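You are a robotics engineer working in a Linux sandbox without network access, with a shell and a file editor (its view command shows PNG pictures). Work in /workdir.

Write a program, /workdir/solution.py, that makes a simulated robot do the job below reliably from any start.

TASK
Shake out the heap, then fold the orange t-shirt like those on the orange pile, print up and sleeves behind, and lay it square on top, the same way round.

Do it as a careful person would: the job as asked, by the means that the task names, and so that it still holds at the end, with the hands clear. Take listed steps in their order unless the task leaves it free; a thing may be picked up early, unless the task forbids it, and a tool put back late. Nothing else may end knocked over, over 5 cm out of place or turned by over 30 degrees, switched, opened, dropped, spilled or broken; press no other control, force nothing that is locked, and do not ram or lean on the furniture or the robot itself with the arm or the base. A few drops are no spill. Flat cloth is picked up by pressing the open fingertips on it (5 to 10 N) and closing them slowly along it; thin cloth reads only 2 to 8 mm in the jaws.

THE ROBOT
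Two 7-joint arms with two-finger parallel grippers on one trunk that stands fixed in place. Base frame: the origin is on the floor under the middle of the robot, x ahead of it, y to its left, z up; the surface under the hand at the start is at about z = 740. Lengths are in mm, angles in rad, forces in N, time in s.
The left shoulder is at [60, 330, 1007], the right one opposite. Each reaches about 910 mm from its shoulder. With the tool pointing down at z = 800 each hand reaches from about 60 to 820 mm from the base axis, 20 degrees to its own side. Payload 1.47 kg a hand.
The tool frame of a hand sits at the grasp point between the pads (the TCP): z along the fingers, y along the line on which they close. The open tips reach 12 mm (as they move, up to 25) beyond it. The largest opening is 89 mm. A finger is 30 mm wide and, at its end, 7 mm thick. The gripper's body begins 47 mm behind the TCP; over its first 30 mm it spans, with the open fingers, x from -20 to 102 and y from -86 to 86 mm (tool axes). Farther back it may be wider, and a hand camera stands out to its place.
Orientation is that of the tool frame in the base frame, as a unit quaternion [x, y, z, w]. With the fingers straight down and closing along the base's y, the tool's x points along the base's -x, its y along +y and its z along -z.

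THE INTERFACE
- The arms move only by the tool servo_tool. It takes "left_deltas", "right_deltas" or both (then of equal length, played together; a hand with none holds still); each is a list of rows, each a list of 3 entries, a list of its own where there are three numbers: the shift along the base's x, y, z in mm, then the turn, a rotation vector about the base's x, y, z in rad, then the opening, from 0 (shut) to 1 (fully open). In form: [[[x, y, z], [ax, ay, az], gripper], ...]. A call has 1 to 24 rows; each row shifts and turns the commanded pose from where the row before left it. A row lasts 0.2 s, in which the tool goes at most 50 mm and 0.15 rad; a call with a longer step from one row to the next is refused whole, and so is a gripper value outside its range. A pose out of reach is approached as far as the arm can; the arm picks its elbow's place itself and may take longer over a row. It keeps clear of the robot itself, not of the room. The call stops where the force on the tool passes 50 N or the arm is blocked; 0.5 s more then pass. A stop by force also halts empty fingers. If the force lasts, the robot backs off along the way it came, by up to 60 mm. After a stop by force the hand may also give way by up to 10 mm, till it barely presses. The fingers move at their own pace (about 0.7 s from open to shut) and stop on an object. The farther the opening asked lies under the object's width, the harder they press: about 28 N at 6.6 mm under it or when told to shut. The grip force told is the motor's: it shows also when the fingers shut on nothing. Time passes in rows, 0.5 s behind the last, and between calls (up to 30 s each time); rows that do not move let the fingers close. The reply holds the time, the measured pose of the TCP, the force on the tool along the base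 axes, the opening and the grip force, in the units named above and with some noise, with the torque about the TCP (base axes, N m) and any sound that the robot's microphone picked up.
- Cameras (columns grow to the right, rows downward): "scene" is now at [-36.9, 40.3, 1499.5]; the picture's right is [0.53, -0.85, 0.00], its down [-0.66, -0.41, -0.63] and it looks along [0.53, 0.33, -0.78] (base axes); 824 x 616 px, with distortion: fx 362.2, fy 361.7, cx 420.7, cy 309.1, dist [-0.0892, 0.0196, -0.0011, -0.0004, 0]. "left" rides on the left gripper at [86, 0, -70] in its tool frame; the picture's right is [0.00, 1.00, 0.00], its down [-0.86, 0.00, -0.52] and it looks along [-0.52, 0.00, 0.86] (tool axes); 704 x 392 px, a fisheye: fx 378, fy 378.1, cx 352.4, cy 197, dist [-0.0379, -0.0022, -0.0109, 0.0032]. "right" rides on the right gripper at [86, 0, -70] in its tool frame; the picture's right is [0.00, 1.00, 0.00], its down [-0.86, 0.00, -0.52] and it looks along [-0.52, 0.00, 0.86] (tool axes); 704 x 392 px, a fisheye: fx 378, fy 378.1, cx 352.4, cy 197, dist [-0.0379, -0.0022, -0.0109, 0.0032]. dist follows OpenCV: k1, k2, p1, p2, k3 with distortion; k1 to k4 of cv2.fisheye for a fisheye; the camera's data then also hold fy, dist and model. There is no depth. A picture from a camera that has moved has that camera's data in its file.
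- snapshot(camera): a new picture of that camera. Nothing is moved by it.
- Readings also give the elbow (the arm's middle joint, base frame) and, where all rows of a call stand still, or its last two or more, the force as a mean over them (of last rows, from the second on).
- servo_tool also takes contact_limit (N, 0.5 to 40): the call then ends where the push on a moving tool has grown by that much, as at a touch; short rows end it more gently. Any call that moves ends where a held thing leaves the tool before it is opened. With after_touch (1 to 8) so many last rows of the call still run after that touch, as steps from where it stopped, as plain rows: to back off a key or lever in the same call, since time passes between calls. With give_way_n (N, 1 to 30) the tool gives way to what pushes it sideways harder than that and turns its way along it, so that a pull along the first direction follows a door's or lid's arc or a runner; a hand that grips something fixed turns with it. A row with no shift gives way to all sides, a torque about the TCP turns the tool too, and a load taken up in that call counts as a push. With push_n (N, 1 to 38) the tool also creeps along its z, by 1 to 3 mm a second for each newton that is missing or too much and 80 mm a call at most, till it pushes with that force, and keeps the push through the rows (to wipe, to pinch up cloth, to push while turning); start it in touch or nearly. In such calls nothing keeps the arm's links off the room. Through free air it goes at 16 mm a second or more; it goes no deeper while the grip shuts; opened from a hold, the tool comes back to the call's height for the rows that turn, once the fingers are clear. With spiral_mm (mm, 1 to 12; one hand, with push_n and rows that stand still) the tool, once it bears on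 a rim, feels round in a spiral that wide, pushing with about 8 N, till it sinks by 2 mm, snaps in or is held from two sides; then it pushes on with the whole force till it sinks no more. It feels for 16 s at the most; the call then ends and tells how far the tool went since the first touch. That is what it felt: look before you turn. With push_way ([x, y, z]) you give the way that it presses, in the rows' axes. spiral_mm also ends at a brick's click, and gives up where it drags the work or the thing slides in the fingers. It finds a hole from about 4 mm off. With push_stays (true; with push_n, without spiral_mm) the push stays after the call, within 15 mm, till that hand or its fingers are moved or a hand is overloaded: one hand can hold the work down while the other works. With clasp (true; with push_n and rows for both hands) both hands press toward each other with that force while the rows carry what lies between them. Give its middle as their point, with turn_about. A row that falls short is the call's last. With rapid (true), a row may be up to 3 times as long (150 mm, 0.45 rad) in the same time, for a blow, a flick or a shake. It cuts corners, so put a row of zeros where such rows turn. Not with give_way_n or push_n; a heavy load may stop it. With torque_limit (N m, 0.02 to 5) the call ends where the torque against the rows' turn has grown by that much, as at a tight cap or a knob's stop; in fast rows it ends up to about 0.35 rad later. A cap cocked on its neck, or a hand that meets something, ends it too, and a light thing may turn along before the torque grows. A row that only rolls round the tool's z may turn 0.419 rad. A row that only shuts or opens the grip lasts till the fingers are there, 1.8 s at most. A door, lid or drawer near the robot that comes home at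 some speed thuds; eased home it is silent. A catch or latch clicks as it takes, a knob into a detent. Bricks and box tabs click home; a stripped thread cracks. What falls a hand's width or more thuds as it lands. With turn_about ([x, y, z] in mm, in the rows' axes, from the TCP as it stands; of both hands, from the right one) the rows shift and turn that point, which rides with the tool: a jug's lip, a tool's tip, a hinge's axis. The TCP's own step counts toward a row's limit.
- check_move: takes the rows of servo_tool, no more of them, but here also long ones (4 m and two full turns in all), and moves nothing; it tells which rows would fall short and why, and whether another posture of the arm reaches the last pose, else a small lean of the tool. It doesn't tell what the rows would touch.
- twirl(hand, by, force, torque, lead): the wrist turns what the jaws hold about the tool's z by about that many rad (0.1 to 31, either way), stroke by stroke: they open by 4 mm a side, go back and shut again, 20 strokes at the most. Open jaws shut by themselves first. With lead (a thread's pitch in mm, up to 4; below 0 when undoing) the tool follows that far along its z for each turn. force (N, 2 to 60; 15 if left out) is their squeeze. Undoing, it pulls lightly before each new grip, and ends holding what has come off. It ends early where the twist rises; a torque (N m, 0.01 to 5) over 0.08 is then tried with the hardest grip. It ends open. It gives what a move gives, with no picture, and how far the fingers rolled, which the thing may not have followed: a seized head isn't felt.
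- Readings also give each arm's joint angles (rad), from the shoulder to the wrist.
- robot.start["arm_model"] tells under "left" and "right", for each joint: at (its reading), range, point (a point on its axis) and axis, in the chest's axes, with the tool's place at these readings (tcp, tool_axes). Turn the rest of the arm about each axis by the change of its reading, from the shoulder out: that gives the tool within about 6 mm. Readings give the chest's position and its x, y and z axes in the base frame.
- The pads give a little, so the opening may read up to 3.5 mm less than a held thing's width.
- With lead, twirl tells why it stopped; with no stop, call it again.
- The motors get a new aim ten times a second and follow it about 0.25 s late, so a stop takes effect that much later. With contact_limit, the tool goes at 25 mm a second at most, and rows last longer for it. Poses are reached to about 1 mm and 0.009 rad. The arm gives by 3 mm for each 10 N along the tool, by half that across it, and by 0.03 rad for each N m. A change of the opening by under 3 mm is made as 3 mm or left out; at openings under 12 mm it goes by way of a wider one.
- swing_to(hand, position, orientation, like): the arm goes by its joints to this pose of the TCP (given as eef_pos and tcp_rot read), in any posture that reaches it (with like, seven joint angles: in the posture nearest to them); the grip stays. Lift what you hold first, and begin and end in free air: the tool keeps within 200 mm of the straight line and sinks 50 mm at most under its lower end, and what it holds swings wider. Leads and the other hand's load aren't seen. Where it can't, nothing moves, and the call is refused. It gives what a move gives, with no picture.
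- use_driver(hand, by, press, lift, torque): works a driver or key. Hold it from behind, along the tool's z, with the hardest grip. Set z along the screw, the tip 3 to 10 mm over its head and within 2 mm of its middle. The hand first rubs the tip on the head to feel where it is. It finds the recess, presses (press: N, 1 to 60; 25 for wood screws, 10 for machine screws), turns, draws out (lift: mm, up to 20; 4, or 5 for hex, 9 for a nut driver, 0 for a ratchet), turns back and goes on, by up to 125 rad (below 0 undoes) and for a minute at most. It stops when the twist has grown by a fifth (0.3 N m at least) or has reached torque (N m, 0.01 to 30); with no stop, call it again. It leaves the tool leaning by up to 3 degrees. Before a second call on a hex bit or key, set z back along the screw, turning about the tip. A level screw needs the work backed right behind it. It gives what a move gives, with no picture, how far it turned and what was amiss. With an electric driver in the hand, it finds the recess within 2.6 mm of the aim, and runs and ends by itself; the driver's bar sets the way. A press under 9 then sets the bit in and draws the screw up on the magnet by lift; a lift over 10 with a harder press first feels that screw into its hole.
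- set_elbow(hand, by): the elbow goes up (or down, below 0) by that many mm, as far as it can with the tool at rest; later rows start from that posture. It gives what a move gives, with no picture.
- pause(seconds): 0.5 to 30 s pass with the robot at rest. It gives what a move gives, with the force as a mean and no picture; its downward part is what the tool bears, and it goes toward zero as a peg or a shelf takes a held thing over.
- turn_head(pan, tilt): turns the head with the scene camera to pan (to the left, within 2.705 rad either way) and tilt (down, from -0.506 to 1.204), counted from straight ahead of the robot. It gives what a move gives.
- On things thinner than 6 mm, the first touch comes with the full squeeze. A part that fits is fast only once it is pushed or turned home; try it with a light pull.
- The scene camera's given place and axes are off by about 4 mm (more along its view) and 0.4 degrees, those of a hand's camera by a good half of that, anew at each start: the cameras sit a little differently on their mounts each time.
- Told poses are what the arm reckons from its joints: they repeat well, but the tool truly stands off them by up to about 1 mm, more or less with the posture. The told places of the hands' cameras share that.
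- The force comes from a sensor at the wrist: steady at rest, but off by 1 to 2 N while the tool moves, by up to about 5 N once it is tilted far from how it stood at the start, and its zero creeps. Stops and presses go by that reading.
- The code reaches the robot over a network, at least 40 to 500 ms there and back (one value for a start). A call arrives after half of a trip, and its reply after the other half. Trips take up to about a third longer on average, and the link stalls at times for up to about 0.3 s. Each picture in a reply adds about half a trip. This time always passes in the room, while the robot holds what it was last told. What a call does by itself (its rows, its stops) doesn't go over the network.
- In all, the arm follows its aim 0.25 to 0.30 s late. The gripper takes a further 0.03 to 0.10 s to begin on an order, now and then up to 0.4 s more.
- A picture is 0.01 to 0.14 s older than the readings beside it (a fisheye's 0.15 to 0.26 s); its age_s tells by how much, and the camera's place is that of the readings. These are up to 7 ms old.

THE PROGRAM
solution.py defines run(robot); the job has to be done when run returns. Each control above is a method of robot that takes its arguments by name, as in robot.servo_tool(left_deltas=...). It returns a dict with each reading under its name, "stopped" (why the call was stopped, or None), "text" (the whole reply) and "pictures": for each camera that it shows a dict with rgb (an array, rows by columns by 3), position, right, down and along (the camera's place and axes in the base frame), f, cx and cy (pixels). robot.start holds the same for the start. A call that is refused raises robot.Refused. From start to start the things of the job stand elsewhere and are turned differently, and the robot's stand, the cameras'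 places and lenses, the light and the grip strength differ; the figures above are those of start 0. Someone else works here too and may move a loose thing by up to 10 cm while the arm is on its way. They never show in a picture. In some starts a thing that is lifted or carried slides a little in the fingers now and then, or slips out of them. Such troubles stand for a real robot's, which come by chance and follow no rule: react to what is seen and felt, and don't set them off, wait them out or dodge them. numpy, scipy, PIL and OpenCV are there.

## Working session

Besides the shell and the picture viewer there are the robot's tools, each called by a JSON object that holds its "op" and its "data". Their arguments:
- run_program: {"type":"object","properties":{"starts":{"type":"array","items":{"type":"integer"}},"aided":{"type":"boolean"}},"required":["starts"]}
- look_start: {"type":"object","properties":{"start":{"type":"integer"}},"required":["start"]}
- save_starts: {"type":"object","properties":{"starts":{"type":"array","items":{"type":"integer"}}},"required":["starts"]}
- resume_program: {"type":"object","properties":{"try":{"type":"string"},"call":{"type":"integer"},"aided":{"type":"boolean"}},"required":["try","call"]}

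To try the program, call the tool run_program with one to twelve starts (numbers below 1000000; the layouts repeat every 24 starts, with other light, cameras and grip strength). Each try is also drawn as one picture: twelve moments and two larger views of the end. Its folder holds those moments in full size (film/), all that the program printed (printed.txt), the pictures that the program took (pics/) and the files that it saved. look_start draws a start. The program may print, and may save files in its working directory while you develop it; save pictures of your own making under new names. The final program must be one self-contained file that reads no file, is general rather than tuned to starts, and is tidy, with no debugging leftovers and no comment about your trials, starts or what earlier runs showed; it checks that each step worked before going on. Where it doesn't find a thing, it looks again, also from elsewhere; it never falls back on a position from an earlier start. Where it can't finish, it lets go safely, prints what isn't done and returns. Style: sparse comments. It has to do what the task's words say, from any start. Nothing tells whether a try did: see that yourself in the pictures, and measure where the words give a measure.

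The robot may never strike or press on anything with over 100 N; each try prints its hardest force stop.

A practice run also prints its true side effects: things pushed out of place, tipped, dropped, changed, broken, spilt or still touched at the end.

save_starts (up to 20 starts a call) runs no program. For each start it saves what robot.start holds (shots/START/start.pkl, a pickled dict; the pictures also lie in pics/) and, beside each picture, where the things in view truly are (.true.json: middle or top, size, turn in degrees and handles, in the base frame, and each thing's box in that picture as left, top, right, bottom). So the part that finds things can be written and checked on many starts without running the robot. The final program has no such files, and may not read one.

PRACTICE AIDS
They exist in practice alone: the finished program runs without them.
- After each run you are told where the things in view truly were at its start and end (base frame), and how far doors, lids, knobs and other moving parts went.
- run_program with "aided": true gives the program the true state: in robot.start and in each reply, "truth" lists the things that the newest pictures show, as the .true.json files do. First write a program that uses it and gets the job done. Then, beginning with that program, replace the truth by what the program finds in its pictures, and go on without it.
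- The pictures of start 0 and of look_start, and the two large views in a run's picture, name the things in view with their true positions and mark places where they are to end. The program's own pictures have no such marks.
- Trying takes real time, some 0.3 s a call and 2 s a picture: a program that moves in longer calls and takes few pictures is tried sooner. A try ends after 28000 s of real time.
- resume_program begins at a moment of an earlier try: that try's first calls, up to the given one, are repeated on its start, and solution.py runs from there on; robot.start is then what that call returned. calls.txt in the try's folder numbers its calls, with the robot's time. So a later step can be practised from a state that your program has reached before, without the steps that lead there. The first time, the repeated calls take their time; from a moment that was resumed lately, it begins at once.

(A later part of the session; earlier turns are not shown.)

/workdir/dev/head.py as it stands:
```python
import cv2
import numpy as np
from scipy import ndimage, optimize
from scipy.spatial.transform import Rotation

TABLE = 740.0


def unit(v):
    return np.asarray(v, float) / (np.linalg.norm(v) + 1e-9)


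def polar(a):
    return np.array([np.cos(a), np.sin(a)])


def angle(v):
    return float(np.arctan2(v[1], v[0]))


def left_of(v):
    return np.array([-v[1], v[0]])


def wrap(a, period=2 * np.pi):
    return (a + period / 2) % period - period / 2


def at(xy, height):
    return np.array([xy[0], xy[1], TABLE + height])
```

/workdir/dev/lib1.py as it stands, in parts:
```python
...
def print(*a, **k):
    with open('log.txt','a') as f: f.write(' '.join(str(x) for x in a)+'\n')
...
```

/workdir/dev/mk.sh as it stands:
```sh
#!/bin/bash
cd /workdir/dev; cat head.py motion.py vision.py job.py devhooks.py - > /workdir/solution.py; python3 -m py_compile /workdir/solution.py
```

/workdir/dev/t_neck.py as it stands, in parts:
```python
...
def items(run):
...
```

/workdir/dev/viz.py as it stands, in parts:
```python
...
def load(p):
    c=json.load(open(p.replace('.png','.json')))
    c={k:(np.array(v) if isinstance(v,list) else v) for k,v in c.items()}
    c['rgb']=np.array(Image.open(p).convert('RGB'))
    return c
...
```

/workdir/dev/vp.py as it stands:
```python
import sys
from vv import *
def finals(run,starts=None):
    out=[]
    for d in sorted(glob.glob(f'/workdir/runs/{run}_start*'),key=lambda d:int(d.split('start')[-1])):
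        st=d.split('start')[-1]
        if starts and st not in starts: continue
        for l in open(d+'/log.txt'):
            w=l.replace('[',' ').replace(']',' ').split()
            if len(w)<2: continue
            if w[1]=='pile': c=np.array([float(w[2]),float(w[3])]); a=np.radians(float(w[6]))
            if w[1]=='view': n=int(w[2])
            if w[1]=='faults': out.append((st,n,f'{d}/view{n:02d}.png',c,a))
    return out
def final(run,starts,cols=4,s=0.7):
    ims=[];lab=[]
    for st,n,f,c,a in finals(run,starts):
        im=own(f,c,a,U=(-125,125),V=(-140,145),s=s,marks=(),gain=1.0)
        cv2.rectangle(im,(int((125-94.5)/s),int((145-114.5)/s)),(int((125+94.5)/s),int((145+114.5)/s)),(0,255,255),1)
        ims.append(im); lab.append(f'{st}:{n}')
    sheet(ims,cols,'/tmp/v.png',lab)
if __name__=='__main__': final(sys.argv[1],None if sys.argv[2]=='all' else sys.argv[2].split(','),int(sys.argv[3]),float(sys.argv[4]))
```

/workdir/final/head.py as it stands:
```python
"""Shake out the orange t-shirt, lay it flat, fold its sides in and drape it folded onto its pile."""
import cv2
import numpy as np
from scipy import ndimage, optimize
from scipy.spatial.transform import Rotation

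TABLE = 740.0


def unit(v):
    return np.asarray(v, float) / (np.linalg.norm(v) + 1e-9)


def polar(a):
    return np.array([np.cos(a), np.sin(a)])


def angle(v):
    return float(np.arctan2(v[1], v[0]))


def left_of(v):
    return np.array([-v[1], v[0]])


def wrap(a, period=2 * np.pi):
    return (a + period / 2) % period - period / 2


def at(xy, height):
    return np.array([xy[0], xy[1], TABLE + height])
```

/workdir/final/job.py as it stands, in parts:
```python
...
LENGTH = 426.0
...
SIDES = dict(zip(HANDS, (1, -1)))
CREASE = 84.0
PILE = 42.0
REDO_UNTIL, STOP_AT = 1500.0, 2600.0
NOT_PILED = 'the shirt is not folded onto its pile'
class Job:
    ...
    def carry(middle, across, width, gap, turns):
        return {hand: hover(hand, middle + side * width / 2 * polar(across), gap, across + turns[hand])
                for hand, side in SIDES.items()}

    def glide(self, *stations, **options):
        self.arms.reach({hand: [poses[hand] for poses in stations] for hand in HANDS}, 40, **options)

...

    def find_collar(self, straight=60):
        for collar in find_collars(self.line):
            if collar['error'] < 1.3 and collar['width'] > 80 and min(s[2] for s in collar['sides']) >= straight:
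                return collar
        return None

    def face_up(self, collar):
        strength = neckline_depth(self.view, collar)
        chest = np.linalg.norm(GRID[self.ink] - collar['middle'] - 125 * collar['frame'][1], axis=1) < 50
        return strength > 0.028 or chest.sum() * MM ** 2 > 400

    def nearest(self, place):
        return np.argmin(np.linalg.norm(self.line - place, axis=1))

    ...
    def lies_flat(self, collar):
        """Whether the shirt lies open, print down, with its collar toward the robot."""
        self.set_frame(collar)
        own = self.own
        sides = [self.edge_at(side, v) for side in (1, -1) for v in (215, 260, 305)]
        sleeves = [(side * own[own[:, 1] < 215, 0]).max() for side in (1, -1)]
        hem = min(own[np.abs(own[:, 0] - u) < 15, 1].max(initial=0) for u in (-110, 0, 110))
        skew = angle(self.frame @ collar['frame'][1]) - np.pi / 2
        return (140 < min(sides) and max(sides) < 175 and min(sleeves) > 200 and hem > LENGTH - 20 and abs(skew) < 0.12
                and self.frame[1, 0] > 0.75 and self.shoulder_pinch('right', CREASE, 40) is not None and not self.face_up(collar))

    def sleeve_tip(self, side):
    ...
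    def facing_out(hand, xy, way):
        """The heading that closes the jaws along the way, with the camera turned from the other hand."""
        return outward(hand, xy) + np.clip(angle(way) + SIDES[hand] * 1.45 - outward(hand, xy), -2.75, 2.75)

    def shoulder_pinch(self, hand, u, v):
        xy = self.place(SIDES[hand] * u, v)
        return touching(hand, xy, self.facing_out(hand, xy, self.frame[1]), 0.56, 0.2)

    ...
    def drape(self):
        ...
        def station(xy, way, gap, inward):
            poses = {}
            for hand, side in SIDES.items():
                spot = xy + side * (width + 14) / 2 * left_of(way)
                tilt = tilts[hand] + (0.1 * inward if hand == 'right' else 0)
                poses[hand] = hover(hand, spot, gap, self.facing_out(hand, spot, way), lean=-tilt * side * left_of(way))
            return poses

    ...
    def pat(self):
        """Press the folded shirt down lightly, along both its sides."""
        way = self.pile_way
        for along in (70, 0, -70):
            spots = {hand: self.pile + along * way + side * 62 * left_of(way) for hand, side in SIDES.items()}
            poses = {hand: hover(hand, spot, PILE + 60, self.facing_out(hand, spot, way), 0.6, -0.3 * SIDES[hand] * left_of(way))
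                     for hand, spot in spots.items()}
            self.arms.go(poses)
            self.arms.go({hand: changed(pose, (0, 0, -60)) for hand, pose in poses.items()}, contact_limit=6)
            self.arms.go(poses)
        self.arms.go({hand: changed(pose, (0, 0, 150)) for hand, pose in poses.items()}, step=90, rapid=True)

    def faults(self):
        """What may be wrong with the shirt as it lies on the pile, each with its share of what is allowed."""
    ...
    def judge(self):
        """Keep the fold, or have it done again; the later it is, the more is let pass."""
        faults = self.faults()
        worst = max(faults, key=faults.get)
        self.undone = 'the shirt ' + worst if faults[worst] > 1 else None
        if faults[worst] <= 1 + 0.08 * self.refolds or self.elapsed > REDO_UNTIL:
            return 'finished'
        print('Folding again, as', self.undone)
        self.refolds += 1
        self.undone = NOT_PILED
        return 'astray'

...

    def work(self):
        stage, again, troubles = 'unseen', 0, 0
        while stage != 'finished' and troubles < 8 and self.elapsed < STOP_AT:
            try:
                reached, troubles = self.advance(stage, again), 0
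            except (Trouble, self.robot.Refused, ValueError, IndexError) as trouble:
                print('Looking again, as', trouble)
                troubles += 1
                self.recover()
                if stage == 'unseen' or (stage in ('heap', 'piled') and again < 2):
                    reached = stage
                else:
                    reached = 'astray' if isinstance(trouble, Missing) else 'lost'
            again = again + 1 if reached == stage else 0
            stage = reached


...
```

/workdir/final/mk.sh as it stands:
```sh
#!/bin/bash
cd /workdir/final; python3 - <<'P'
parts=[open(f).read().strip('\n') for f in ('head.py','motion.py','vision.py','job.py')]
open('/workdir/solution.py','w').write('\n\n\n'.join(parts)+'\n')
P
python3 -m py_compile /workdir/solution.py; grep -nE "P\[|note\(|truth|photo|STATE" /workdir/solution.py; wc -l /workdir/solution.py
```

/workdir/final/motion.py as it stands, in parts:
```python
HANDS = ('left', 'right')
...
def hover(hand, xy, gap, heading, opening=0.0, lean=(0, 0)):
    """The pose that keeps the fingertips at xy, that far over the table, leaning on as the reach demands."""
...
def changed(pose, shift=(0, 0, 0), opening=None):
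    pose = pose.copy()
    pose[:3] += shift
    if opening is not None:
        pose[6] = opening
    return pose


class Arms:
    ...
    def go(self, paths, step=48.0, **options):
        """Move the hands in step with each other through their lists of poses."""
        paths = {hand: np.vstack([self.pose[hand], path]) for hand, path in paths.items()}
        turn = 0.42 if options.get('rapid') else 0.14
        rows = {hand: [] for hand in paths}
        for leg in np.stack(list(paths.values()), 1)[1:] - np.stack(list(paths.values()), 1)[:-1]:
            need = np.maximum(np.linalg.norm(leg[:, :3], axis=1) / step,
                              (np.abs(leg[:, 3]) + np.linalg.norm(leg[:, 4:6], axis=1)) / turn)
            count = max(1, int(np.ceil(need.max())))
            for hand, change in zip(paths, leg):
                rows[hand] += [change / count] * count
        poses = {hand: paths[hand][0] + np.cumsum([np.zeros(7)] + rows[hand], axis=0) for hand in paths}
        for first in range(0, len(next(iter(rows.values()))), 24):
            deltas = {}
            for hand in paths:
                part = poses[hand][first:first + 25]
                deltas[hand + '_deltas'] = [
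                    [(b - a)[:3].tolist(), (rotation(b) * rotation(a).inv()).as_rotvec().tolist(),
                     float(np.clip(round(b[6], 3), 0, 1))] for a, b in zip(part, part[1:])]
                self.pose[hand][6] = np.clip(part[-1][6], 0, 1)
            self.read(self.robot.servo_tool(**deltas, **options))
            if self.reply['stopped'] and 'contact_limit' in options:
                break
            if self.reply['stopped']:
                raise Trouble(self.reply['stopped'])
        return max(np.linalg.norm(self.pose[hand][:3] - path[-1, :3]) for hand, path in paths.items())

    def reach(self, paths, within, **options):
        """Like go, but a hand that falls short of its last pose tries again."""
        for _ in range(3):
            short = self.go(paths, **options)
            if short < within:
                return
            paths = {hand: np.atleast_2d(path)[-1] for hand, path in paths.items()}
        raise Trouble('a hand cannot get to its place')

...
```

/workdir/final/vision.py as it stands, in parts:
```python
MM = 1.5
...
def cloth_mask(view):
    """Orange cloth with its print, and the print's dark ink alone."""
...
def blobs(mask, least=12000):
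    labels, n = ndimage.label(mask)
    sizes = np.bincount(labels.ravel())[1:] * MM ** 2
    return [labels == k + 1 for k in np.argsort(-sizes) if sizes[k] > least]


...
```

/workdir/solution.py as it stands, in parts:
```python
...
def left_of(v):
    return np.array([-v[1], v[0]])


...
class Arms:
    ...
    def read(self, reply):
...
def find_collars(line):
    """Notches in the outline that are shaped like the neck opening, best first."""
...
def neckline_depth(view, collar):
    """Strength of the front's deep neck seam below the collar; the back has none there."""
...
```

```bash
cd /workdir/dev; cat > t_nb.py <<'E'
import sys
from vv import *
from vp import finals
from multiprocessing import Pool
def one(it):
    st,n,f,c,a=it
    v=np.array(Image.open(f)).astype(np.float32)
    return int(st)%24, st, n, [int(b.sum()*MM**2) for b in blobs(cloth_mask(v)[0],2500)]
if __name__=='__main__':
    I=[i for r in sys.argv[1:] for i in finals(r)]
    with Pool(8) as p: R=p.map(one,I)
    print(len(R), sorted({r[0] for r in R})); print([r for r in R if len(r[3])!=1])
E
python3 t_nb.py 015 016 017 018 019 020 021 022; grep -h pressed ../runs/022_start*/log.txt | grep -v truth | head -30
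```

```text
146 [0, 1, 2, 3, 4, 5, 6, 7, 8, 9, 11, 12, 13, 14, 15, 16, 18, 19, 20, 21, 22]
[]
198/1509 pressed [4.97 2.37]
204/1547 pressed [5.27 4.07]
209/1582 pressed [5.47 5.07]
224/1605 pressed [3.77 4.77]
230/1634 pressed [4.97 5.27]
236/1660 pressed [5.17 5.37]
239/1619 pressed [5.47 2.87]
247/1653 pressed [5.77 4.17]
254/1680 pressed [2.17 1.97]
195/1455 pressed [5.67 2.97]
200/1485 pressed [5.57 3.87]
205/1514 pressed [2.47 2.27]
218/1576 pressed [4.87 5.47]
224/1614 pressed [4.87 5.57]
230/1648 pressed [5.37 4.77]
247/1704 pressed [3.57 4.47]
254/1735 pressed [3.57 5.07]
260/1762 pressed [3.47 5.47]
201/1484 pressed [4.87 2.37]
206/1519 pressed [5.17 4.77]
212/1561 pressed [4.27 2.97]
227/1585 pressed [2.67 5.17]
234/1618 pressed [3.97 5.77]
240/1647 pressed [5.37 5.47]
222/1653 pressed [4.77 1.97]
228/1682 pressed [5.27 3.87]
234/1706 pressed [4.97 3.77]
222/1526 pressed [2.57 5.47]
228/1563 pressed [3.57 5.77]
234/1597 pressed [3.07 5.37]
```

```bash
cd /workdir/final && python3 - <<'E'
def sub(s, a, b):
    assert s.count(a) == 1, (s.count(a), a)
    return s.replace(a, b)
j=open('job.py').read()
j=sub(j,"""        if faults[worst] <= 1 + 0.08 * self.refolds or self.elapsed > REDO_UNTIL:
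""","""        if faults[worst] <= (1 + 0.08 * self.refolds if self.elapsed < STRICT_UNTIL else 1.6):
""")
j=sub(j,"REDO_UNTIL, STOP_AT","STRICT_UNTIL, STOP_AT")
open('job.py','w').write(j)
E
./mk.sh; awk 'length>120 {print FNR": "$0}' /workdir/solution.py
```

```text
997 /workdir/solution.py
206:         self.reach({hand: changed(pose, (0, 0, thickness + 65)) for hand, pose in poses.items()}, 8, step=90, rapid=True)
577:         return (left + right) / 2, across, np.linalg.norm(left - right), {h: self.arms.pose[h][3] - across for h in HANDS}
647:         return self.nearest(collar['middle'] + np.sign((shoulder - collar['middle']) @ across) * 265 * across + 110 * down)
653:         xs, ys = np.meshgrid(np.arange(self.near, self.near + 160, 10), np.arange(self.right + 150, self.left - 150, 10))
713:                 and self.frame[1, 0] > 0.75 and self.shoulder_pinch('right', CREASE, 40) is not None and not self.face_up(collar))
837:         self.arms.go({hand: [changed(self.arms.pose[hand], (*(along * way), up), opening) for along, up, opening in leave]
845:             poses = {hand: hover(hand, spot, PILE + 60, self.facing_out(hand, spot, way), 0.6, -0.3 * SIDES[hand] * left_of(way))
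867:         seam = max(neckline_depth(view, dict(middle=disc + np.array([off, 120]) @ frame, frame=-frame)) for off in (-8, 0, 8))
909:             self.glide(self.carry(middle, across, width, 470, turns), self.carry(spot + [120, 0], np.pi / 2, width, 470, turns),
```

```bash
cd /workdir/final && python3 - <<'E'
def sub(s, a, b):
    assert s.count(a) == 1, (s.count(a), a)
    return s.replace(a, b)
m=open('motion.py').read()
m=sub(m,"""        self.reach({hand: changed(pose, (0, 0, thickness + 65)) for hand, pose in poses.items()}, 8, step=90, rapid=True)
        if self.go({hand: changed(pose, (0, 0, thickness + 1)) for hand, pose in poses.items()}, contact_limit=9) > 20:
""","""        above, on = ({hand: changed(pose, (0, 0, thickness + gap)) for hand, pose in poses.items()} for gap in (65, 1))
        self.reach(above, 8, step=90, rapid=True)
        if self.go(on, contact_limit=9) > 20:
""")
m=sub(m,"""            short = self.go(paths, **options)
            if short < within:
""","""            if self.go(paths, **options) < within:
""")
m=sub(m,"for leg in np.stack(list(paths.values()), 1)[1:] - np.stack(list(paths.values()), 1)[:-1]:","for leg in np.diff(np.stack(list(paths.values()), 1), axis=0):")
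open('motion.py','w').write(m)
j=open('job.py').read()
j=sub(j,"""        return (left + right) / 2, across, np.linalg.norm(left - right), {h: self.arms.pose[h][3] - across for h in HANDS}
""","""        turns = {hand: self.arms.pose[hand][3] - across for hand in HANDS}
        return (left + right) / 2, across, np.linalg.norm(left - right), turns
""")
j=sub(j,"""        return self.nearest(collar['middle'] + np.sign((shoulder - collar['middle']) @ across) * 265 * across + 110 * down)
""","""        side = np.sign((shoulder - collar['middle']) @ across)
        return self.nearest(collar['middle'] + side * 265 * across + 110 * down)
""")
j=sub(j,"""        xs, ys = np.meshgrid(np.arange(self.near, self.near + 160, 10), np.arange(self.right + 150, self.left - 150, 10))
""","""        xs, ys = np.meshgrid(self.near + np.arange(0, 160, 10), np.arange(self.right + 150, self.left - 150, 10))
""")
j=sub(j,"""        return (140 < min(sides) and max(sides) < 175 and min(sleeves) > 200 and hem > LENGTH - 20 and abs(skew) < 0.12
                and self.frame[1, 0] > 0.75 and self.shoulder_pinch('right', CREASE, 40) is not None and not self.face_up(collar))
""","""        spread = 140 < min(sides) and max(sides) < 175 and min(sleeves) > 200 and hem > LENGTH - 20
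        in_reach = self.frame[1, 0] > 0.75 and self.shoulder_pinch('right', CREASE, 40) is not None
        return spread and abs(skew) < 0.12 and in_reach and not self.face_up(collar)
""")
j=sub(j,"""        self.arms.go({hand: [changed(self.arms.pose[hand], (*(along * way), up), opening) for along, up, opening in leave]
                      for hand in HANDS}, step=30)
""","""        self.arms.go({hand: [changed(pose, (*(along * way), up), opening) for along, up, opening in leave]
                      for hand, pose in self.arms.pose.items()}, step=30)
""")
j=sub(j,"""            spots = {hand: self.pile + along * way + side * 62 * left_of(way) for hand, side in SIDES.items()}
            poses = {hand: hover(hand, spot, PILE + 60, self.facing_out(hand, spot, way), 0.6, -0.3 * SIDES[hand] * left_of(way))
                     for hand, spot in spots.items()}
""","""            poses = {}
            for hand, side in SIDES.items():
                out = side * left_of(way)
                spot = self.pile + along * way + 62 * out
                poses[hand] = hover(hand, spot, PILE + 60, self.facing_out(hand, spot, way), 0.6, -0.3 * out)
""")
j=sub(j,"""        seam = max(neckline_depth(view, dict(middle=disc + np.array([off, 120]) @ frame, frame=-frame)) for off in (-8, 0, 8))
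""","""        collars = [dict(middle=disc + np.array([off, 120]) @ frame, frame=-frame) for off in (-8, 0, 8)]
        seam = max(neckline_depth(view, collar) for collar in collars)
""")
j=sub(j,"""            self.glide(self.carry(middle, across, width, 470, turns), self.carry(spot + [120, 0], np.pi / 2, width, 470, turns),
""","""            self.glide(self.carry(middle, across, width, 470, turns),
                       self.carry(spot + [120, 0], np.pi / 2, width, 470, turns),
""")
j=sub(j,"""    def find_collar(self, straight=60):
        for collar in find_collars(self.line):
            if collar['error'] < 1.3 and collar['width'] > 80 and min(s[2] for s in collar['sides']) >= straight:
""","""    def find_collar(self):
        for collar in find_collars(self.line):
            if collar['error'] < 1.3 and collar['width'] > 80 and min(s[2] for s in collar['sides']) >= 60:
""")
j=sub(j,"""    def work(self):
""","""    def work(self):
        \"\"\"Go from stage to stage; after a trouble, let go and carry on from what the next look shows.\"\"\"
""")
open('job.py','w').write(j)
E
./mk.sh; awk 'length>120 {print FNR": "$0}' /workdir/solution.py; cd ../dev; python3 fake.py 022_start194 194; python3 fake.py 022_start196 196 | head -20; sed -n '/def work_cloth/,$p' /workdir/solution.py
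```

```text
1005 /workdir/solution.py
Done: the shirt lies folded on its pile
Looking again, as the sides are not folded straight
Not done: the shirt is not folded onto its pile
    def work_cloth(self, last, again):
        """The step that suits the cloth as the last one has left it. Returns the stage reached."""
        self.see_shirt()
        collar = self.find_collar()
        if collar and last in ('shoulders', 'lost') and again < 2 and self.lies_flat(collar):
            self.fold_sides()
            self.see_pile()
            self.take_shoulders()
            self.drape()
            self.pat()
            return 'piled'
        if collar and last in ('diagonal', 'shoulders', 'lost') and again < 1:
            edges, print_faces_robot = self.shoulders(collar)
            if print_faces_robot:
                self.lay_by_shoulders(collar, edges)
                return 'shoulders'
            self.hang(self.sleeve_beyond(collar, edges['right'][0]))
            return 'hung'
        if last == 'hung':
            self.spread_diagonal()
            return 'diagonal'
        self.hang(self.farthest(self.line[self.farthest(self.held_at)] if last == 'diagonal' else self.held_at))
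        return 'shaken' if last == 'fetched' else 'hung'

    def judge(self):
        """Keep the fold, or have it done again; the later it is, the more is let pass."""
        faults = self.faults()
        worst = max(faults, key=faults.get)
        self.undone = 'the shirt ' + worst if faults[worst] > 1 else None
        if faults[worst] <= (1 + 0.08 * self.refolds if self.elapsed < STRICT_UNTIL else 1.6):
            return 'finished'
        print('Folding again, as', self.undone)
        self.refolds += 1
        self.undone = NOT_PILED
        return 'astray'

    def advance(self, stage, again):
        if stage == 'unseen':
            self.survey()
            return 'heap'
        if stage == 'heap':
            if again:
                self.see_shirt()
            self.shake_heap()
            return 'shaken'
        if stage == 'piled':
            return self.judge()
        if stage == 'astray':
            self.take_back()
            return 'fetched'
        return self.work_cloth(stage, again)

    @property
    def elapsed(self):
        return self.arms.reply['time'] - self.robot.start['time']

    def work(self):
        """Go from stage to stage; after a trouble, let go and carry on from what the next look shows."""
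        stage, again, troubles = 'unseen', 0, 0
        while stage != 'finished' and troubles < 8 and self.elapsed < STOP_AT:
            try:
                reached, troubles = self.advance(stage, again), 0
            except (Trouble, self.robot.Refused, ValueError, IndexError) as trouble:
                print('Looking again, as', trouble)
                troubles += 1
                self.recover()
                if stage == 'unseen' or (stage in ('heap', 'piled') and again < 2):
                    reached = stage
                else:
                    reached = 'astray' if isinstance(trouble, Missing) else 'lost'
            again = again + 1 if reached == stage else 0
            stage = reached


def run(robot):
    job = Job(robot)
    job.work()
    print('Not done: ' + job.undone if job.undone else 'Done: the shirt lies folded on its pile')
```

{"op": "run_program", "data": {"starts": [276,277,278,279,280,281,282,283,284,285,286,287]}}

```text
start 276: the program ran to its end; ended at 566 s after 276 calls; force stops 0; side effects: none; picture: runs/023_start276/film.png
truly, at the start (base frame, mm): orange t-shirt middle [541.0, 376.0, 772.0], its own corners (two of the hem, then the upper outer ends) [[538.0, 438.0, 742.0], [538.0, 389.0, 741.0], [445.0, 344.0, 741.0], [612.0, 424.0, 741.0]], the middle of its top edge [520.0, 288.0, 744.0], 20% lying open; folded orange t-shirt middle [432.0, -91.0, 771.0], turned -91.0 degrees; folded orange t-shirt middle [442.0, -89.0, 750.0], turned -94.0 degrees
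truly, at the end (base frame, mm): orange t-shirt middle [419.0, -97.0, 793.0], its own corners (two of the hem, then the upper outer ends) [[498.0, -104.0, 795.0], [492.0, -117.0, 792.0], [464.0, -59.0, 799.0], [477.0, -126.0, 797.0]], the middle of its top edge [530.0, -89.0, 783.0], 28% lying open; folded orange t-shirt middle [432.0, -91.0, 771.0], turned -91.0 degrees; folded orange t-shirt middle [442.0, -90.0, 750.0], turned -94.0 degrees
truly, parts that move: blue box inner wall turns from 90 (shut) to 0 (open) degrees: -0 at the start, -0 to -0 on the way, -0 at the end; blue box wall top turns from 90 (shut) to 0 (open) degrees: -0 at the start, -0 to -0 on the way, -0 at the end; blue box front wall turns from 90 (shut) to 0 (open) degrees: -0 at the start, -0 to -0 on the way, -0 at the end; blue box right front ear turns from 90 (shut) to 0 (open) degrees: -0 at the start, -0 to -0 on the way, -0 at the end; blue box left front ear turns from 90 (shut) to 0 (open) degrees: -0 at the start, -0 to -0 on the way, -0 at the end
Done: the shirt lies folded on its pile

start 277: the program ran to its end; ended at 220 s after 113 calls; force stops 0; side effects: none; picture: runs/023_start277/film.png
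truly, at the start (base frame, mm): orange t-shirt middle [469.0, 334.0, 772.0], its own corners (two of the hem, then the upper outer ends) [[472.0, 272.0, 742.0], [471.0, 321.0, 741.0], [565.0, 366.0, 741.0], [398.0, 287.0, 741.0]], the middle of its top edge [490.0, 423.0, 744.0], 20% lying open; folded orange t-shirt middle [392.0, -78.0, 771.0], turned -84.0 degrees; folded orange t-shirt middle [404.0, -69.0, 750.0], turned -86.0 degrees
truly, at the end (base frame, mm): orange t-shirt middle [386.0, -73.0, 793.0], its own corners (two of the hem, then the upper outer ends) [[455.0, -47.0, 794.0], [465.0, -80.0, 790.0], [438.0, -28.0, 794.0], [448.0, -99.0, 796.0]], the middle of its top edge [492.0, -59.0, 783.0], 28% lying open; folded orange t-shirt middle [392.0, -78.0, 771.0], turned -84.0 degrees; folded orange t-shirt middle [404.0, -69.0, 750.0], turned -86.0 degrees
truly, parts that move: blue box inner wall turns from 90 (shut) to 0 (open) degrees: -0 at the start, -0 to -0 on the way, -0 at the end; blue box wall top turns from 90 (shut) to 0 (open) degrees: -0 at the start, -0 to -0 on the way, -0 at the end
Done: the shirt lies folded on its pile

start 278: the program ran to its end; ended at 228 s after 109 calls; force stops 0; side effects: none; picture: runs/023_start278/film.png
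truly, at the start (base frame, mm): orange t-shirt middle [469.0, 384.0, 772.0], its own corners (two of the hem, then the upper outer ends) [[472.0, 322.0, 742.0], [472.0, 371.0, 741.0], [565.0, 416.0, 741.0], [398.0, 336.0, 741.0]], the middle of its top edge [490.0, 472.0, 744.0], 20% lying open; folded orange t-shirt middle [410.0, 40.0, 771.0], turned -84.0 degrees; folded orange t-shirt middle [422.0, 48.0, 750.0], turned -87.0 degrees; card tray middle [665.0, -45.0, 762.0], turned -90.0 degrees
truly, at the end (base frame, mm): orange t-shirt middle [407.0, 52.0, 792.0], its own corners (two of the hem, then the upper outer ends) [[452.0, 91.0, 793.0], [469.0, 45.0, 788.0], [449.0, 83.0, 791.0], [474.0, 13.0, 797.0]], the middle of its top edge [528.0, 53.0, 770.0], 30% lying open; folded orange t-shirt middle [410.0, 40.0, 771.0], turned -84.0 degrees; folded orange t-shirt middle [422.0, 48.0, 750.0], turned -87.0 degrees
Done: the shirt lies folded on its pile

start 279: the program ran to its end; ended at 267 s after 130 calls; force stops 0; side effects: none; picture: runs/023_start279/film.png
truly, at the start (base frame, mm): orange t-shirt middle [541.0, 376.0, 772.0], its own corners (two of the hem, then the upper outer ends) [[538.0, 438.0, 742.0], [538.0, 389.0, 741.0], [445.0, 345.0, 741.0], [612.0, 424.0, 741.0]], the middle of its top edge [520.0, 288.0, 744.0], 20% lying open; folded orange t-shirt middle [451.0, 25.0, 771.0], turned -96.0 degrees; folded orange t-shirt middle [461.0, 22.0, 750.0], turned -98.0 degrees
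truly, at the end (base frame, mm): orange t-shirt middle [456.0, 24.0, 793.0], its own corners (two of the hem, then the upper outer ends) [[525.0, 29.0, 790.0], [525.0, 2.0, 790.0], [508.0, 43.0, 796.0], [511.0, -15.0, 799.0]], the middle of its top edge [562.0, 10.0, 781.0], 28% lying open; folded orange t-shirt middle [451.0, 25.0, 771.0], turned -96.0 degrees; folded orange t-shirt middle [461.0, 22.0, 750.0], turned -98.0 degrees
Done: the shirt lies folded on its pile

start 280: the program ran to its end; ended at 266 s after 130 calls; force stops 0; side effects: none; picture: runs/023_start280/film.png
truly, at the start (base frame, mm): orange t-shirt middle [491.0, 426.0, 772.0], its own corners (two of the hem, then the upper outer ends) [[488.0, 488.0, 742.0], [488.0, 439.0, 741.0], [395.0, 395.0, 741.0], [562.0, 474.0, 741.0]], the middle of its top edge [470.0, 338.0, 744.0], 20% lying open; folded orange t-shirt middle [399.0, -13.0, 771.0], turned -83.0 degrees; folded orange t-shirt middle [410.0, -4.0, 750.0], turned -86.0 degrees; card tray middle [665.0, 5.0, 762.0], turned -90.0 degrees; earplug case middle [430.0, -245.0, 749.0], turned -2.0 degrees
truly, at the end (base frame, mm): orange t-shirt middle [391.0, -12.0, 793.0], its own corners (two of the hem, then the upper outer ends) [[474.0, 27.0, 790.0], [468.0, -14.0, 790.0], [431.0, 15.0, 790.0], [440.0, -40.0, 795.0]], the middle of its top edge [494.0, 0.0, 783.0], 27% lying open; folded orange t-shirt middle [399.0, -13.0, 771.0], turned -83.0 degrees; folded orange t-shirt middle [410.0, -4.0, 750.0], turned -86.0 degrees
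truly, parts that move: blue box inner wall turns from 90 (shut) to 0 (open) degrees: -0 at the start, -0 to -0 on the way, -0 at the end; blue box wall top turns from 90 (shut) to 0 (open) degrees: -0 at the start, -0 to -0 on the way, -0 at the end; blue box front wall turns from 90 (shut) to 0 (open) degrees: -0 at the start, -0 to -0 on the way, -0 at the end; blue box left front ear turns from 90 (shut) to 0 (open) degrees: -0 at the start, -0 to -0 on the way, -0 at the end; blue box right front ear turns from 90 (shut) to 0 (open) degrees: -0 at the start, -0 to -0 on the way, -0 at the end
Done: the shirt lies folded on its pile

start 281: the program ran to its end; ended at 217 s after 109 calls; force stops 0; side effects: none; picture: runs/023_start281/film.png
truly, at the start (base frame, mm): orange t-shirt middle [569.0, 334.0, 772.0], its own corners (two of the hem, then the upper outer ends) [[572.0, 272.0, 742.0], [572.0, 321.0, 741.0], [665.0, 366.0, 741.0], [498.0, 286.0, 741.0]], the middle of its top edge [590.0, 422.0, 744.0], 20% lying open; folded orange t-shirt middle [507.0, -112.0, 771.0], turned -91.0 degrees; folded orange t-shirt middle [517.0, -110.0, 750.0], turned -93.0 degrees
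truly, at the end (base frame, mm): orange t-shirt middle [502.0, -109.0, 792.0], its own corners (two of the hem, then the upper outer ends) [[546.0, -79.0, 789.0], [561.0, -142.0, 789.0], [544.0, -77.0, 797.0], [566.0, -140.0, 796.0]], the middle of its top edge [624.0, -120.0, 779.0], 31% lying open; folded orange t-shirt middle [507.0, -112.0, 771.0], turned -91.0 degrees; folded orange t-shirt middle [517.0, -110.0, 750.0], turned -93.0 degrees
truly, parts that move: blue box inner wall turns from 90 (shut) to 0 (open) degrees: -0 at the start, -0 to -0 on the way, -0 at the end; blue box wall top turns from 90 (shut) to 0 (open) degrees: -0 at the start, -0 to -0 on the way, -0 at the end; blue box front wall turns from 90 (shut) to 0 (open) degrees: -0 at the start, -0 to -0 on the way, -0 at the end; blue box left front ear turns from 90 (shut) to 0 (open) degrees: -0 at the start, -0 to -0 on the way, -0 at the end; blue box right front ear turns from 90 (shut) to 0 (open) degrees: -0 at the start, -0 to -0 on the way, -0 at the end
Done: the shirt lies folded on its pile

start 282: the program ran to its end; ended at 204 s after 109 calls; force stops 0; side effects: none; picture: runs/023_start282/film.png
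truly, at the start (base frame, mm): orange t-shirt middle [469.0, 384.0, 772.0], its own corners (two of the hem, then the upper outer ends) [[472.0, 322.0, 742.0], [471.0, 371.0, 741.0], [565.0, 416.0, 741.0], [398.0, 337.0, 741.0]], the middle of its top edge [490.0, 473.0, 744.0], 20% lying open; folded orange t-shirt middle [403.0, -64.0, 771.0], turned -86.0 degrees; folded orange t-shirt middle [415.0, -57.0, 750.0], turned -88.0 degrees; card tray middle [665.0, -45.0, 762.0], turned -90.0 degrees
truly, at the end (base frame, mm): orange t-shirt middle [400.0, -63.0, 793.0], its own corners (two of the hem, then the upper outer ends) [[464.0, -24.0, 792.0], [472.0, -91.0, 791.0], [450.0, -27.0, 790.0], [458.0, -96.0, 796.0]], the middle of its top edge [521.0, -59.0, 778.0], 30% lying open; folded orange t-shirt middle [403.0, -64.0, 771.0], turned -86.0 degrees; folded orange t-shirt middle [415.0, -57.0, 750.0], turned -88.0 degrees
truly, parts that move: blue box inner wall turns from 90 (shut) to 0 (open) degrees: -0 at the start, -0 to -0 on the way, -0 at the end; blue box wall top turns from 90 (shut) to 0 (open) degrees: -0 at the start, -0 to -0 on the way, -0 at the end; blue box front wall turns from 90 (shut) to 0 (open) degrees: -0 at the start, -0 to -0 on the way, -0 at the end; blue box left front ear turns from 90 (shut) to 0 (open) degrees: -0 at the start, -0 to -0 on the way, -0 at the end; blue box right front ear turns from 90 (shut) to 0 (open) degrees: -0 at the start, -0 to -0 on the way, -0 at the end
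Done: the shirt lies folded on its pile

start 283: the program ran to its end; ended at 441 s after 230 calls; force stops 0; side effects: none; picture: runs/023_start283/film.png
truly, at the start (base frame, mm): orange t-shirt middle [469.0, 434.0, 772.0], its own corners (two of the hem, then the upper outer ends) [[472.0, 372.0, 742.0], [471.0, 421.0, 741.0], [565.0, 466.0, 741.0], [398.0, 387.0, 741.0]], the middle of its top edge [490.0, 523.0, 744.0], 20% lying open; folded orange t-shirt middle [396.0, 114.0, 771.0], turned -95.0 degrees; folded orange t-shirt middle [406.0, 111.0, 750.0], turned -98.0 degrees; card tray middle [665.0, 5.0, 762.0], turned -90.0 degrees; earplug case middle [430.0, -245.0, 749.0], turned -2.0 degrees
truly, at the end (base frame, mm): orange t-shirt middle [403.0, 117.0, 793.0], its own corners (two of the hem, then the upper outer ends) [[457.0, 138.0, 791.0], [470.0, 98.0, 787.0], [465.0, 150.0, 790.0], [454.0, 70.0, 795.0]], the middle of its top edge [514.0, 101.0, 770.0], 28% lying open; folded orange t-shirt middle [396.0, 114.0, 771.0], turned -95.0 degrees; folded orange t-shirt middle [406.0, 111.0, 750.0], turned -98.0 degrees
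truly, parts that move: blue box inner wall turns from 90 (shut) to 0 (open) degrees: -0 at the start, -0 to -0 on the way, -0 at the end; blue box wall top turns from 90 (shut) to 0 (open) degrees: -0 at the start, -0 to -0 on the way, -0 at the end; blue box left front ear turns from 90 (shut) to 0 (open) degrees: -0 at the start, -0 to -0 on the way, -0 at the end; blue box front wall turns from 90 (shut) to 0 (open) degrees: -0 at the start, -0 to -0 on the way, -0 at the end; blue box left side turns from 90 (shut) to 0 (open) degrees: 0 at the start, 0 to 0 on the way, 0 at the end; blue box right front ear turns from 90 (shut) to 0 (open) degrees: -0 at the start, -0 to -0 on the way, -0 at the end
Folding again, as the shirt is not smooth
Done: the shirt lies folded on its pile

start 284: the program ran to its end; ended at 387 s after 186 calls; force stops 0; side effects: none; picture: runs/023_start284/film.png
truly, at the start (base frame, mm): orange t-shirt middle [441.0, 376.0, 772.0], its own corners (two of the hem, then the upper outer ends) [[438.0, 438.0, 742.0], [438.0, 389.0, 741.0], [345.0, 344.0, 741.0], [512.0, 424.0, 741.0]], the middle of its top edge [420.0, 288.0, 744.0], 20% lying open; folded orange t-shirt middle [354.0, 38.0, 771.0], turned -80.0 degrees; folded orange t-shirt middle [365.0, 50.0, 750.0], turned -82.0 degrees; card tray middle [615.0, -45.0, 762.0], turned -90.0 degrees; preamp leaflet middle [824.0, 130.0, 873.0], turned -90.0 degrees; earplug case middle [380.0, -295.0, 749.0], turned -2.0 degrees
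truly, at the end (base frame, mm): orange t-shirt middle [350.0, 38.0, 794.0], its own corners (two of the hem, then the upper outer ends) [[414.0, 54.0, 790.0], [409.0, 44.0, 790.0], [411.0, 32.0, 797.0], [407.0, 22.0, 801.0]], the middle of its top edge [466.0, 45.0, 783.0], 29% lying open; folded orange t-shirt middle [354.0, 38.0, 771.0], turned -80.0 degrees; folded orange t-shirt middle [365.0, 50.0, 750.0], turned -82.0 degrees
Done: the shirt lies folded on its pile

start 285: the program ran to its end; ended at 216 s after 109 calls; force stops 0; side effects: none; picture: runs/023_start285/film.png
truly, at the start (base frame, mm): orange t-shirt middle [569.0, 334.0, 772.0], its own corners (two of the hem, then the upper outer ends) [[572.0, 272.0, 742.0], [572.0, 321.0, 741.0], [665.0, 366.0, 741.0], [498.0, 286.0, 741.0]], the middle of its top edge [590.0, 422.0, 744.0], 20% lying open; folded orange t-shirt middle [486.0, -35.0, 771.0], turned -93.0 degrees; folded orange t-shirt middle [496.0, -35.0, 750.0], turned -96.0 degrees; card tray middle [759.0, -93.0, 762.0], turned -92.0 degrees
truly, at the end (base frame, mm): orange t-shirt middle [485.0, -24.0, 793.0], its own corners (two of the hem, then the upper outer ends) [[550.0, -8.0, 792.0], [569.0, -53.0, 789.0], [533.0, 13.0, 792.0], [537.0, -64.0, 798.0]], the middle of its top edge [593.0, -45.0, 783.0], 28% lying open; folded orange t-shirt middle [486.0, -35.0, 771.0], turned -93.0 degrees; folded orange t-shirt middle [496.0, -35.0, 750.0], turned -96.0 degrees
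truly, parts that move: blue box inner wall turns from 90 (shut) to 0 (open) degrees: -0 at the start, -0 to -0 on the way, -0 at the end
Done: the shirt lies folded on its pile

start 286: the program ran to its end; ended at 699 s after 303 calls; force stops 0; side effects: none; picture: runs/023_start286/film.png
truly, at the start (base frame, mm): orange t-shirt middle [491.0, 426.0, 772.0], its own corners (two of the hem, then the upper outer ends) [[488.0, 488.0, 742.0], [488.0, 439.0, 741.0], [395.0, 395.0, 741.0], [562.0, 474.0, 741.0]], the middle of its top edge [470.0, 338.0, 744.0], 20% lying open; folded orange t-shirt middle [383.0, 68.0, 771.0], turned -85.0 degrees; folded orange t-shirt middle [395.0, 76.0, 750.0], turned -88.0 degrees; card tray middle [653.0, 5.0, 762.0], turned -89.0 degrees; earplug case middle [430.0, -245.0, 749.0], turned -2.0 degrees
truly, at the end (base frame, mm): orange t-shirt middle [380.0, 69.0, 792.0], its own corners (two of the hem, then the upper outer ends) [[432.0, 101.0, 792.0], [446.0, 32.0, 789.0], [420.0, 85.0, 793.0], [434.0, 69.0, 798.0]], the middle of its top edge [501.0, 68.0, 779.0], 32% lying open; folded orange t-shirt middle [384.0, 68.0, 771.0], turned -85.0 degrees; folded orange t-shirt middle [395.0, 76.0, 750.0], turned -88.0 degrees
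truly, parts that move: blue box inner wall turns from 90 (shut) to 0 (open) degrees: -0 at the start, -0 to -0 on the way, -0 at the end; blue box wall top turns from 90 (shut) to 0 (open) degrees: -0 at the start, -0 to -0 on the way, -0 at the end; blue box left front ear turns from 90 (shut) to 0 (open) degrees: -0 at the start, -0 to -0 on the way, -0 at the end; blue box front wall turns from 90 (shut) to 0 (open) degrees: -0 at the start, -0 to -0 on the way, -0 at the end; blue box left side turns from 90 (shut) to 0 (open) degrees: 0 at the start, 0 to 0 on the way, 0 at the end; blue box right front ear turns from 90 (shut) to 0 (open) degrees: -0 at the start, -0 to -0 on the way, -0 at the end
Folding again, as the shirt stands out at an end
Done: the shirt lies folded on its pile

start 287: the program ran to its end; ended at 251 s after 130 calls; force stops 0; side effects: none; picture: runs/023_start287/film.png
truly, at the start (base frame, mm): orange t-shirt middle [491.0, 426.0, 772.0], its own corners (two of the hem, then the upper outer ends) [[488.0, 488.0, 742.0], [488.0, 439.0, 741.0], [395.0, 395.0, 741.0], [562.0, 474.0, 741.0]], the middle of its top edge [470.0, 338.0, 744.0], 20% lying open; folded orange t-shirt middle [405.0, 10.0, 771.0], turned -92.0 degrees; folded orange t-shirt middle [415.0, 11.0, 750.0], turned -94.0 degrees; card tray middle [665.0, 5.0, 762.0], turned -90.0 degrees; earplug case middle [430.0, -245.0, 749.0], turned -2.0 degrees
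truly, at the end (base frame, mm): orange t-shirt middle [396.0, 8.0, 793.0], its own corners (two of the hem, then the upper outer ends) [[474.0, 23.0, 791.0], [477.0, -18.0, 789.0], [442.0, 52.0, 790.0], [451.0, -32.0, 796.0]], the middle of its top edge [505.0, -2.0, 783.0], 28% lying open; folded orange t-shirt middle [405.0, 10.0, 771.0], turned -92.0 degrees; folded orange t-shirt middle [415.0, 11.0, 750.0], turned -94.0 degrees
truly, parts that move: blue box inner wall turns from 90 (shut) to 0 (open) degrees: -0 at the start, -0 to -0 on the way, -0 at the end; blue box wall top turns from 90 (shut) to 0 (open) degrees: -0 at the start, -0 to -0 on the way, -0 at the end; blue box front wall turns from 90 (shut) to 0 (open) degrees: -0 at the start, -0 to -0 on the way, -0 at the end
Done: the shirt lies folded on its pile
```

```bash
cd /workdir/dev; cp /workdir/solution.py /workdir/final/solution_023.py; sed -n 9,21p vv.py; cat viz.py | head -42; ls ../runs/023_start277 ../runs/023_start277/film; python3 - <<'E'
import json,glob
f=glob.glob('/workdir/shots/0/pics/*scene.true.json')[0]
for t in json.load(open(f)):
    if 'orange' in t['name']: print(t)
E
```

```text
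    if centre is not None:
        im=cv2.copyMakeBorder(im,300,300,300,300,cv2.BORDER_CONSTANT)
        c=px(centre)+300; a,b=int(size[0]/MM/2),int(size[1]/MM/2)
        im=im[c[1]-b:c[1]+b,c[0]-a:c[0]+a]
    return np.ascontiguousarray(im.transpose(1,0,2)[::-1,::-1])
def own(v, top, a, U=(-270,270), V=(-30,450), s=1.2, gain=1.15, marks=(-95,0,95)):
    if isinstance(v,str): v=np.array(Image.open(v)).astype(np.float32)
    UU,VV=np.meshgrid(np.arange(U[1],U[0],-s),np.arange(V[1],V[0],-s))
    P=np.array(top)+np.stack([UU,VV],-1)@np.array([left_of(polar(a)),polar(a)])
    im=np.clip(np.stack([sample(v[...,k],P) for k in range(3)],-1)*gain,0,255).astype(np.uint8)
    for g in marks: im[::4,int((U[1]-g)/s)]=(0,255,255)
    for g in range(0,V[1],100): im[int((V[1]-g)/s),::4]=(0,255,255)
    return im
import numpy as np, cv2, json, pickle
from PIL import Image
def load(p):
    c=json.load(open(p.replace('.png','.json')))
    c={k:(np.array(v) if isinstance(v,list) else v) for k,v in c.items()}
    c['rgb']=np.array(Image.open(p).convert('RGB'))
    return c
def project(c,P):
    d=np.asarray(P,float)-c['position']
    x,y,z=d@c['right'],d@c['down'],d@c['along']
    k=c['dist']
    if c['model']=='fisheye':
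        r=np.hypot(x,y)+1e-9; t=np.arctan2(r,z); t2=t*t
        s=t*(1+t2*(k[0]+t2*(k[1]+t2*(k[2]+t2*k[3]))))/r
        u,v=x*s,y*s; ok=t<1.25
    else:
        ok=z>1; z=np.maximum(z,1); x,y=x/z,y/z; r2=x*x+y*y
        s=1+r2*(k[0]+r2*(k[1]+r2*k[4]))
        u=x*s+2*k[2]*x*y+k[3]*(r2+2*x*x); v=y*s+k[2]*(r2+2*y*y)+2*k[3]*x*y
        ok&=r2<4
    return np.stack([np.where(ok,c['f']*u+c['cx'],-99),np.where(ok,c['fy']*v+c['cy'],-99)],-1)
def top(c,z=742,x=(100,950),y=(-350,950),s=1.0,grid=True):
    X,Y=np.meshgrid(np.arange(x[1],x[0],-s),np.arange(y[1],y[0],-s),indexing='ij')
    uv=project(c,np.stack([X,Y,np.full_like(X,z,dtype=float)],-1)).astype(np.float32)
    im=cv2.remap(c['rgb'],uv[...,0],uv[...,1],cv2.INTER_CUBIC)
    if grid:
        for gx in range(int(np.ceil(x[0]/100))*100,int(x[1]),100):
            r=int((x[1]-gx)/s); im[r:r+1,::3]=(0,255,255); cv2.putText(im,str(gx),(2,r-2),0,0.4,(0,255,255),1)
        for gy in range(int(np.ceil(y[0]/100))*100,int(y[1]),100):
            r=int((y[1]-gy)/s); im[::3,r:r+1]=(0,255,255); cv2.putText(im,str(gy),(r+2,12),0,0.4,(0,255,255),1)
    return im
def sheet(ims,cols,path,labels=None,scale=1.0):
    ims=[np.array(Image.open(i).convert('RGB')) if isinstance(i,str) else i for i in ims]
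    ims=[cv2.resize(i,None,fx=scale,fy=scale,interpolation=cv2.INTER_AREA) if scale!=1 else i for i in ims]
    h=max(i.shape[0] for i in ims); w=max(i.shape[1] for i in ims)
    out=np.zeros((h*((len(ims)+cols-1)//cols),w*cols,3),np.uint8)
    for k,i in enumerate(ims):
        r,c=divmod(k,cols); out[r*h:r*h+i.shape[0],c*w:c*w+i.shape[1]]=i
        if labels: cv2.putText(out,str(labels[k]),(c*w+4,r*h+16),0,0.5,(255,255,0),1,cv2.LINE_AA)
    Image.fromarray(out).save(path)
import glob,re,os
def pics(run,cam): return sorted(glob.glob(f'/workdir/runs/{run}/pics/*_{cam}.png'))
../runs/023_start277:
calls.txt
film
film.png
pics
printed.txt
solution.py

../runs/023_start277/film:
00_0s.png
01_18s.png
02_29s.png
03_48s.png
04_69s.png
05_83s.png
06_102s.png
07_118s.png
08_143s.png
09_173s.png
10_194s.png
11_220s.pngTraceback (most recent call last):
  File "<stdin>", line 4, in <module>
TypeError: string indices must be integers, not 'str'
```

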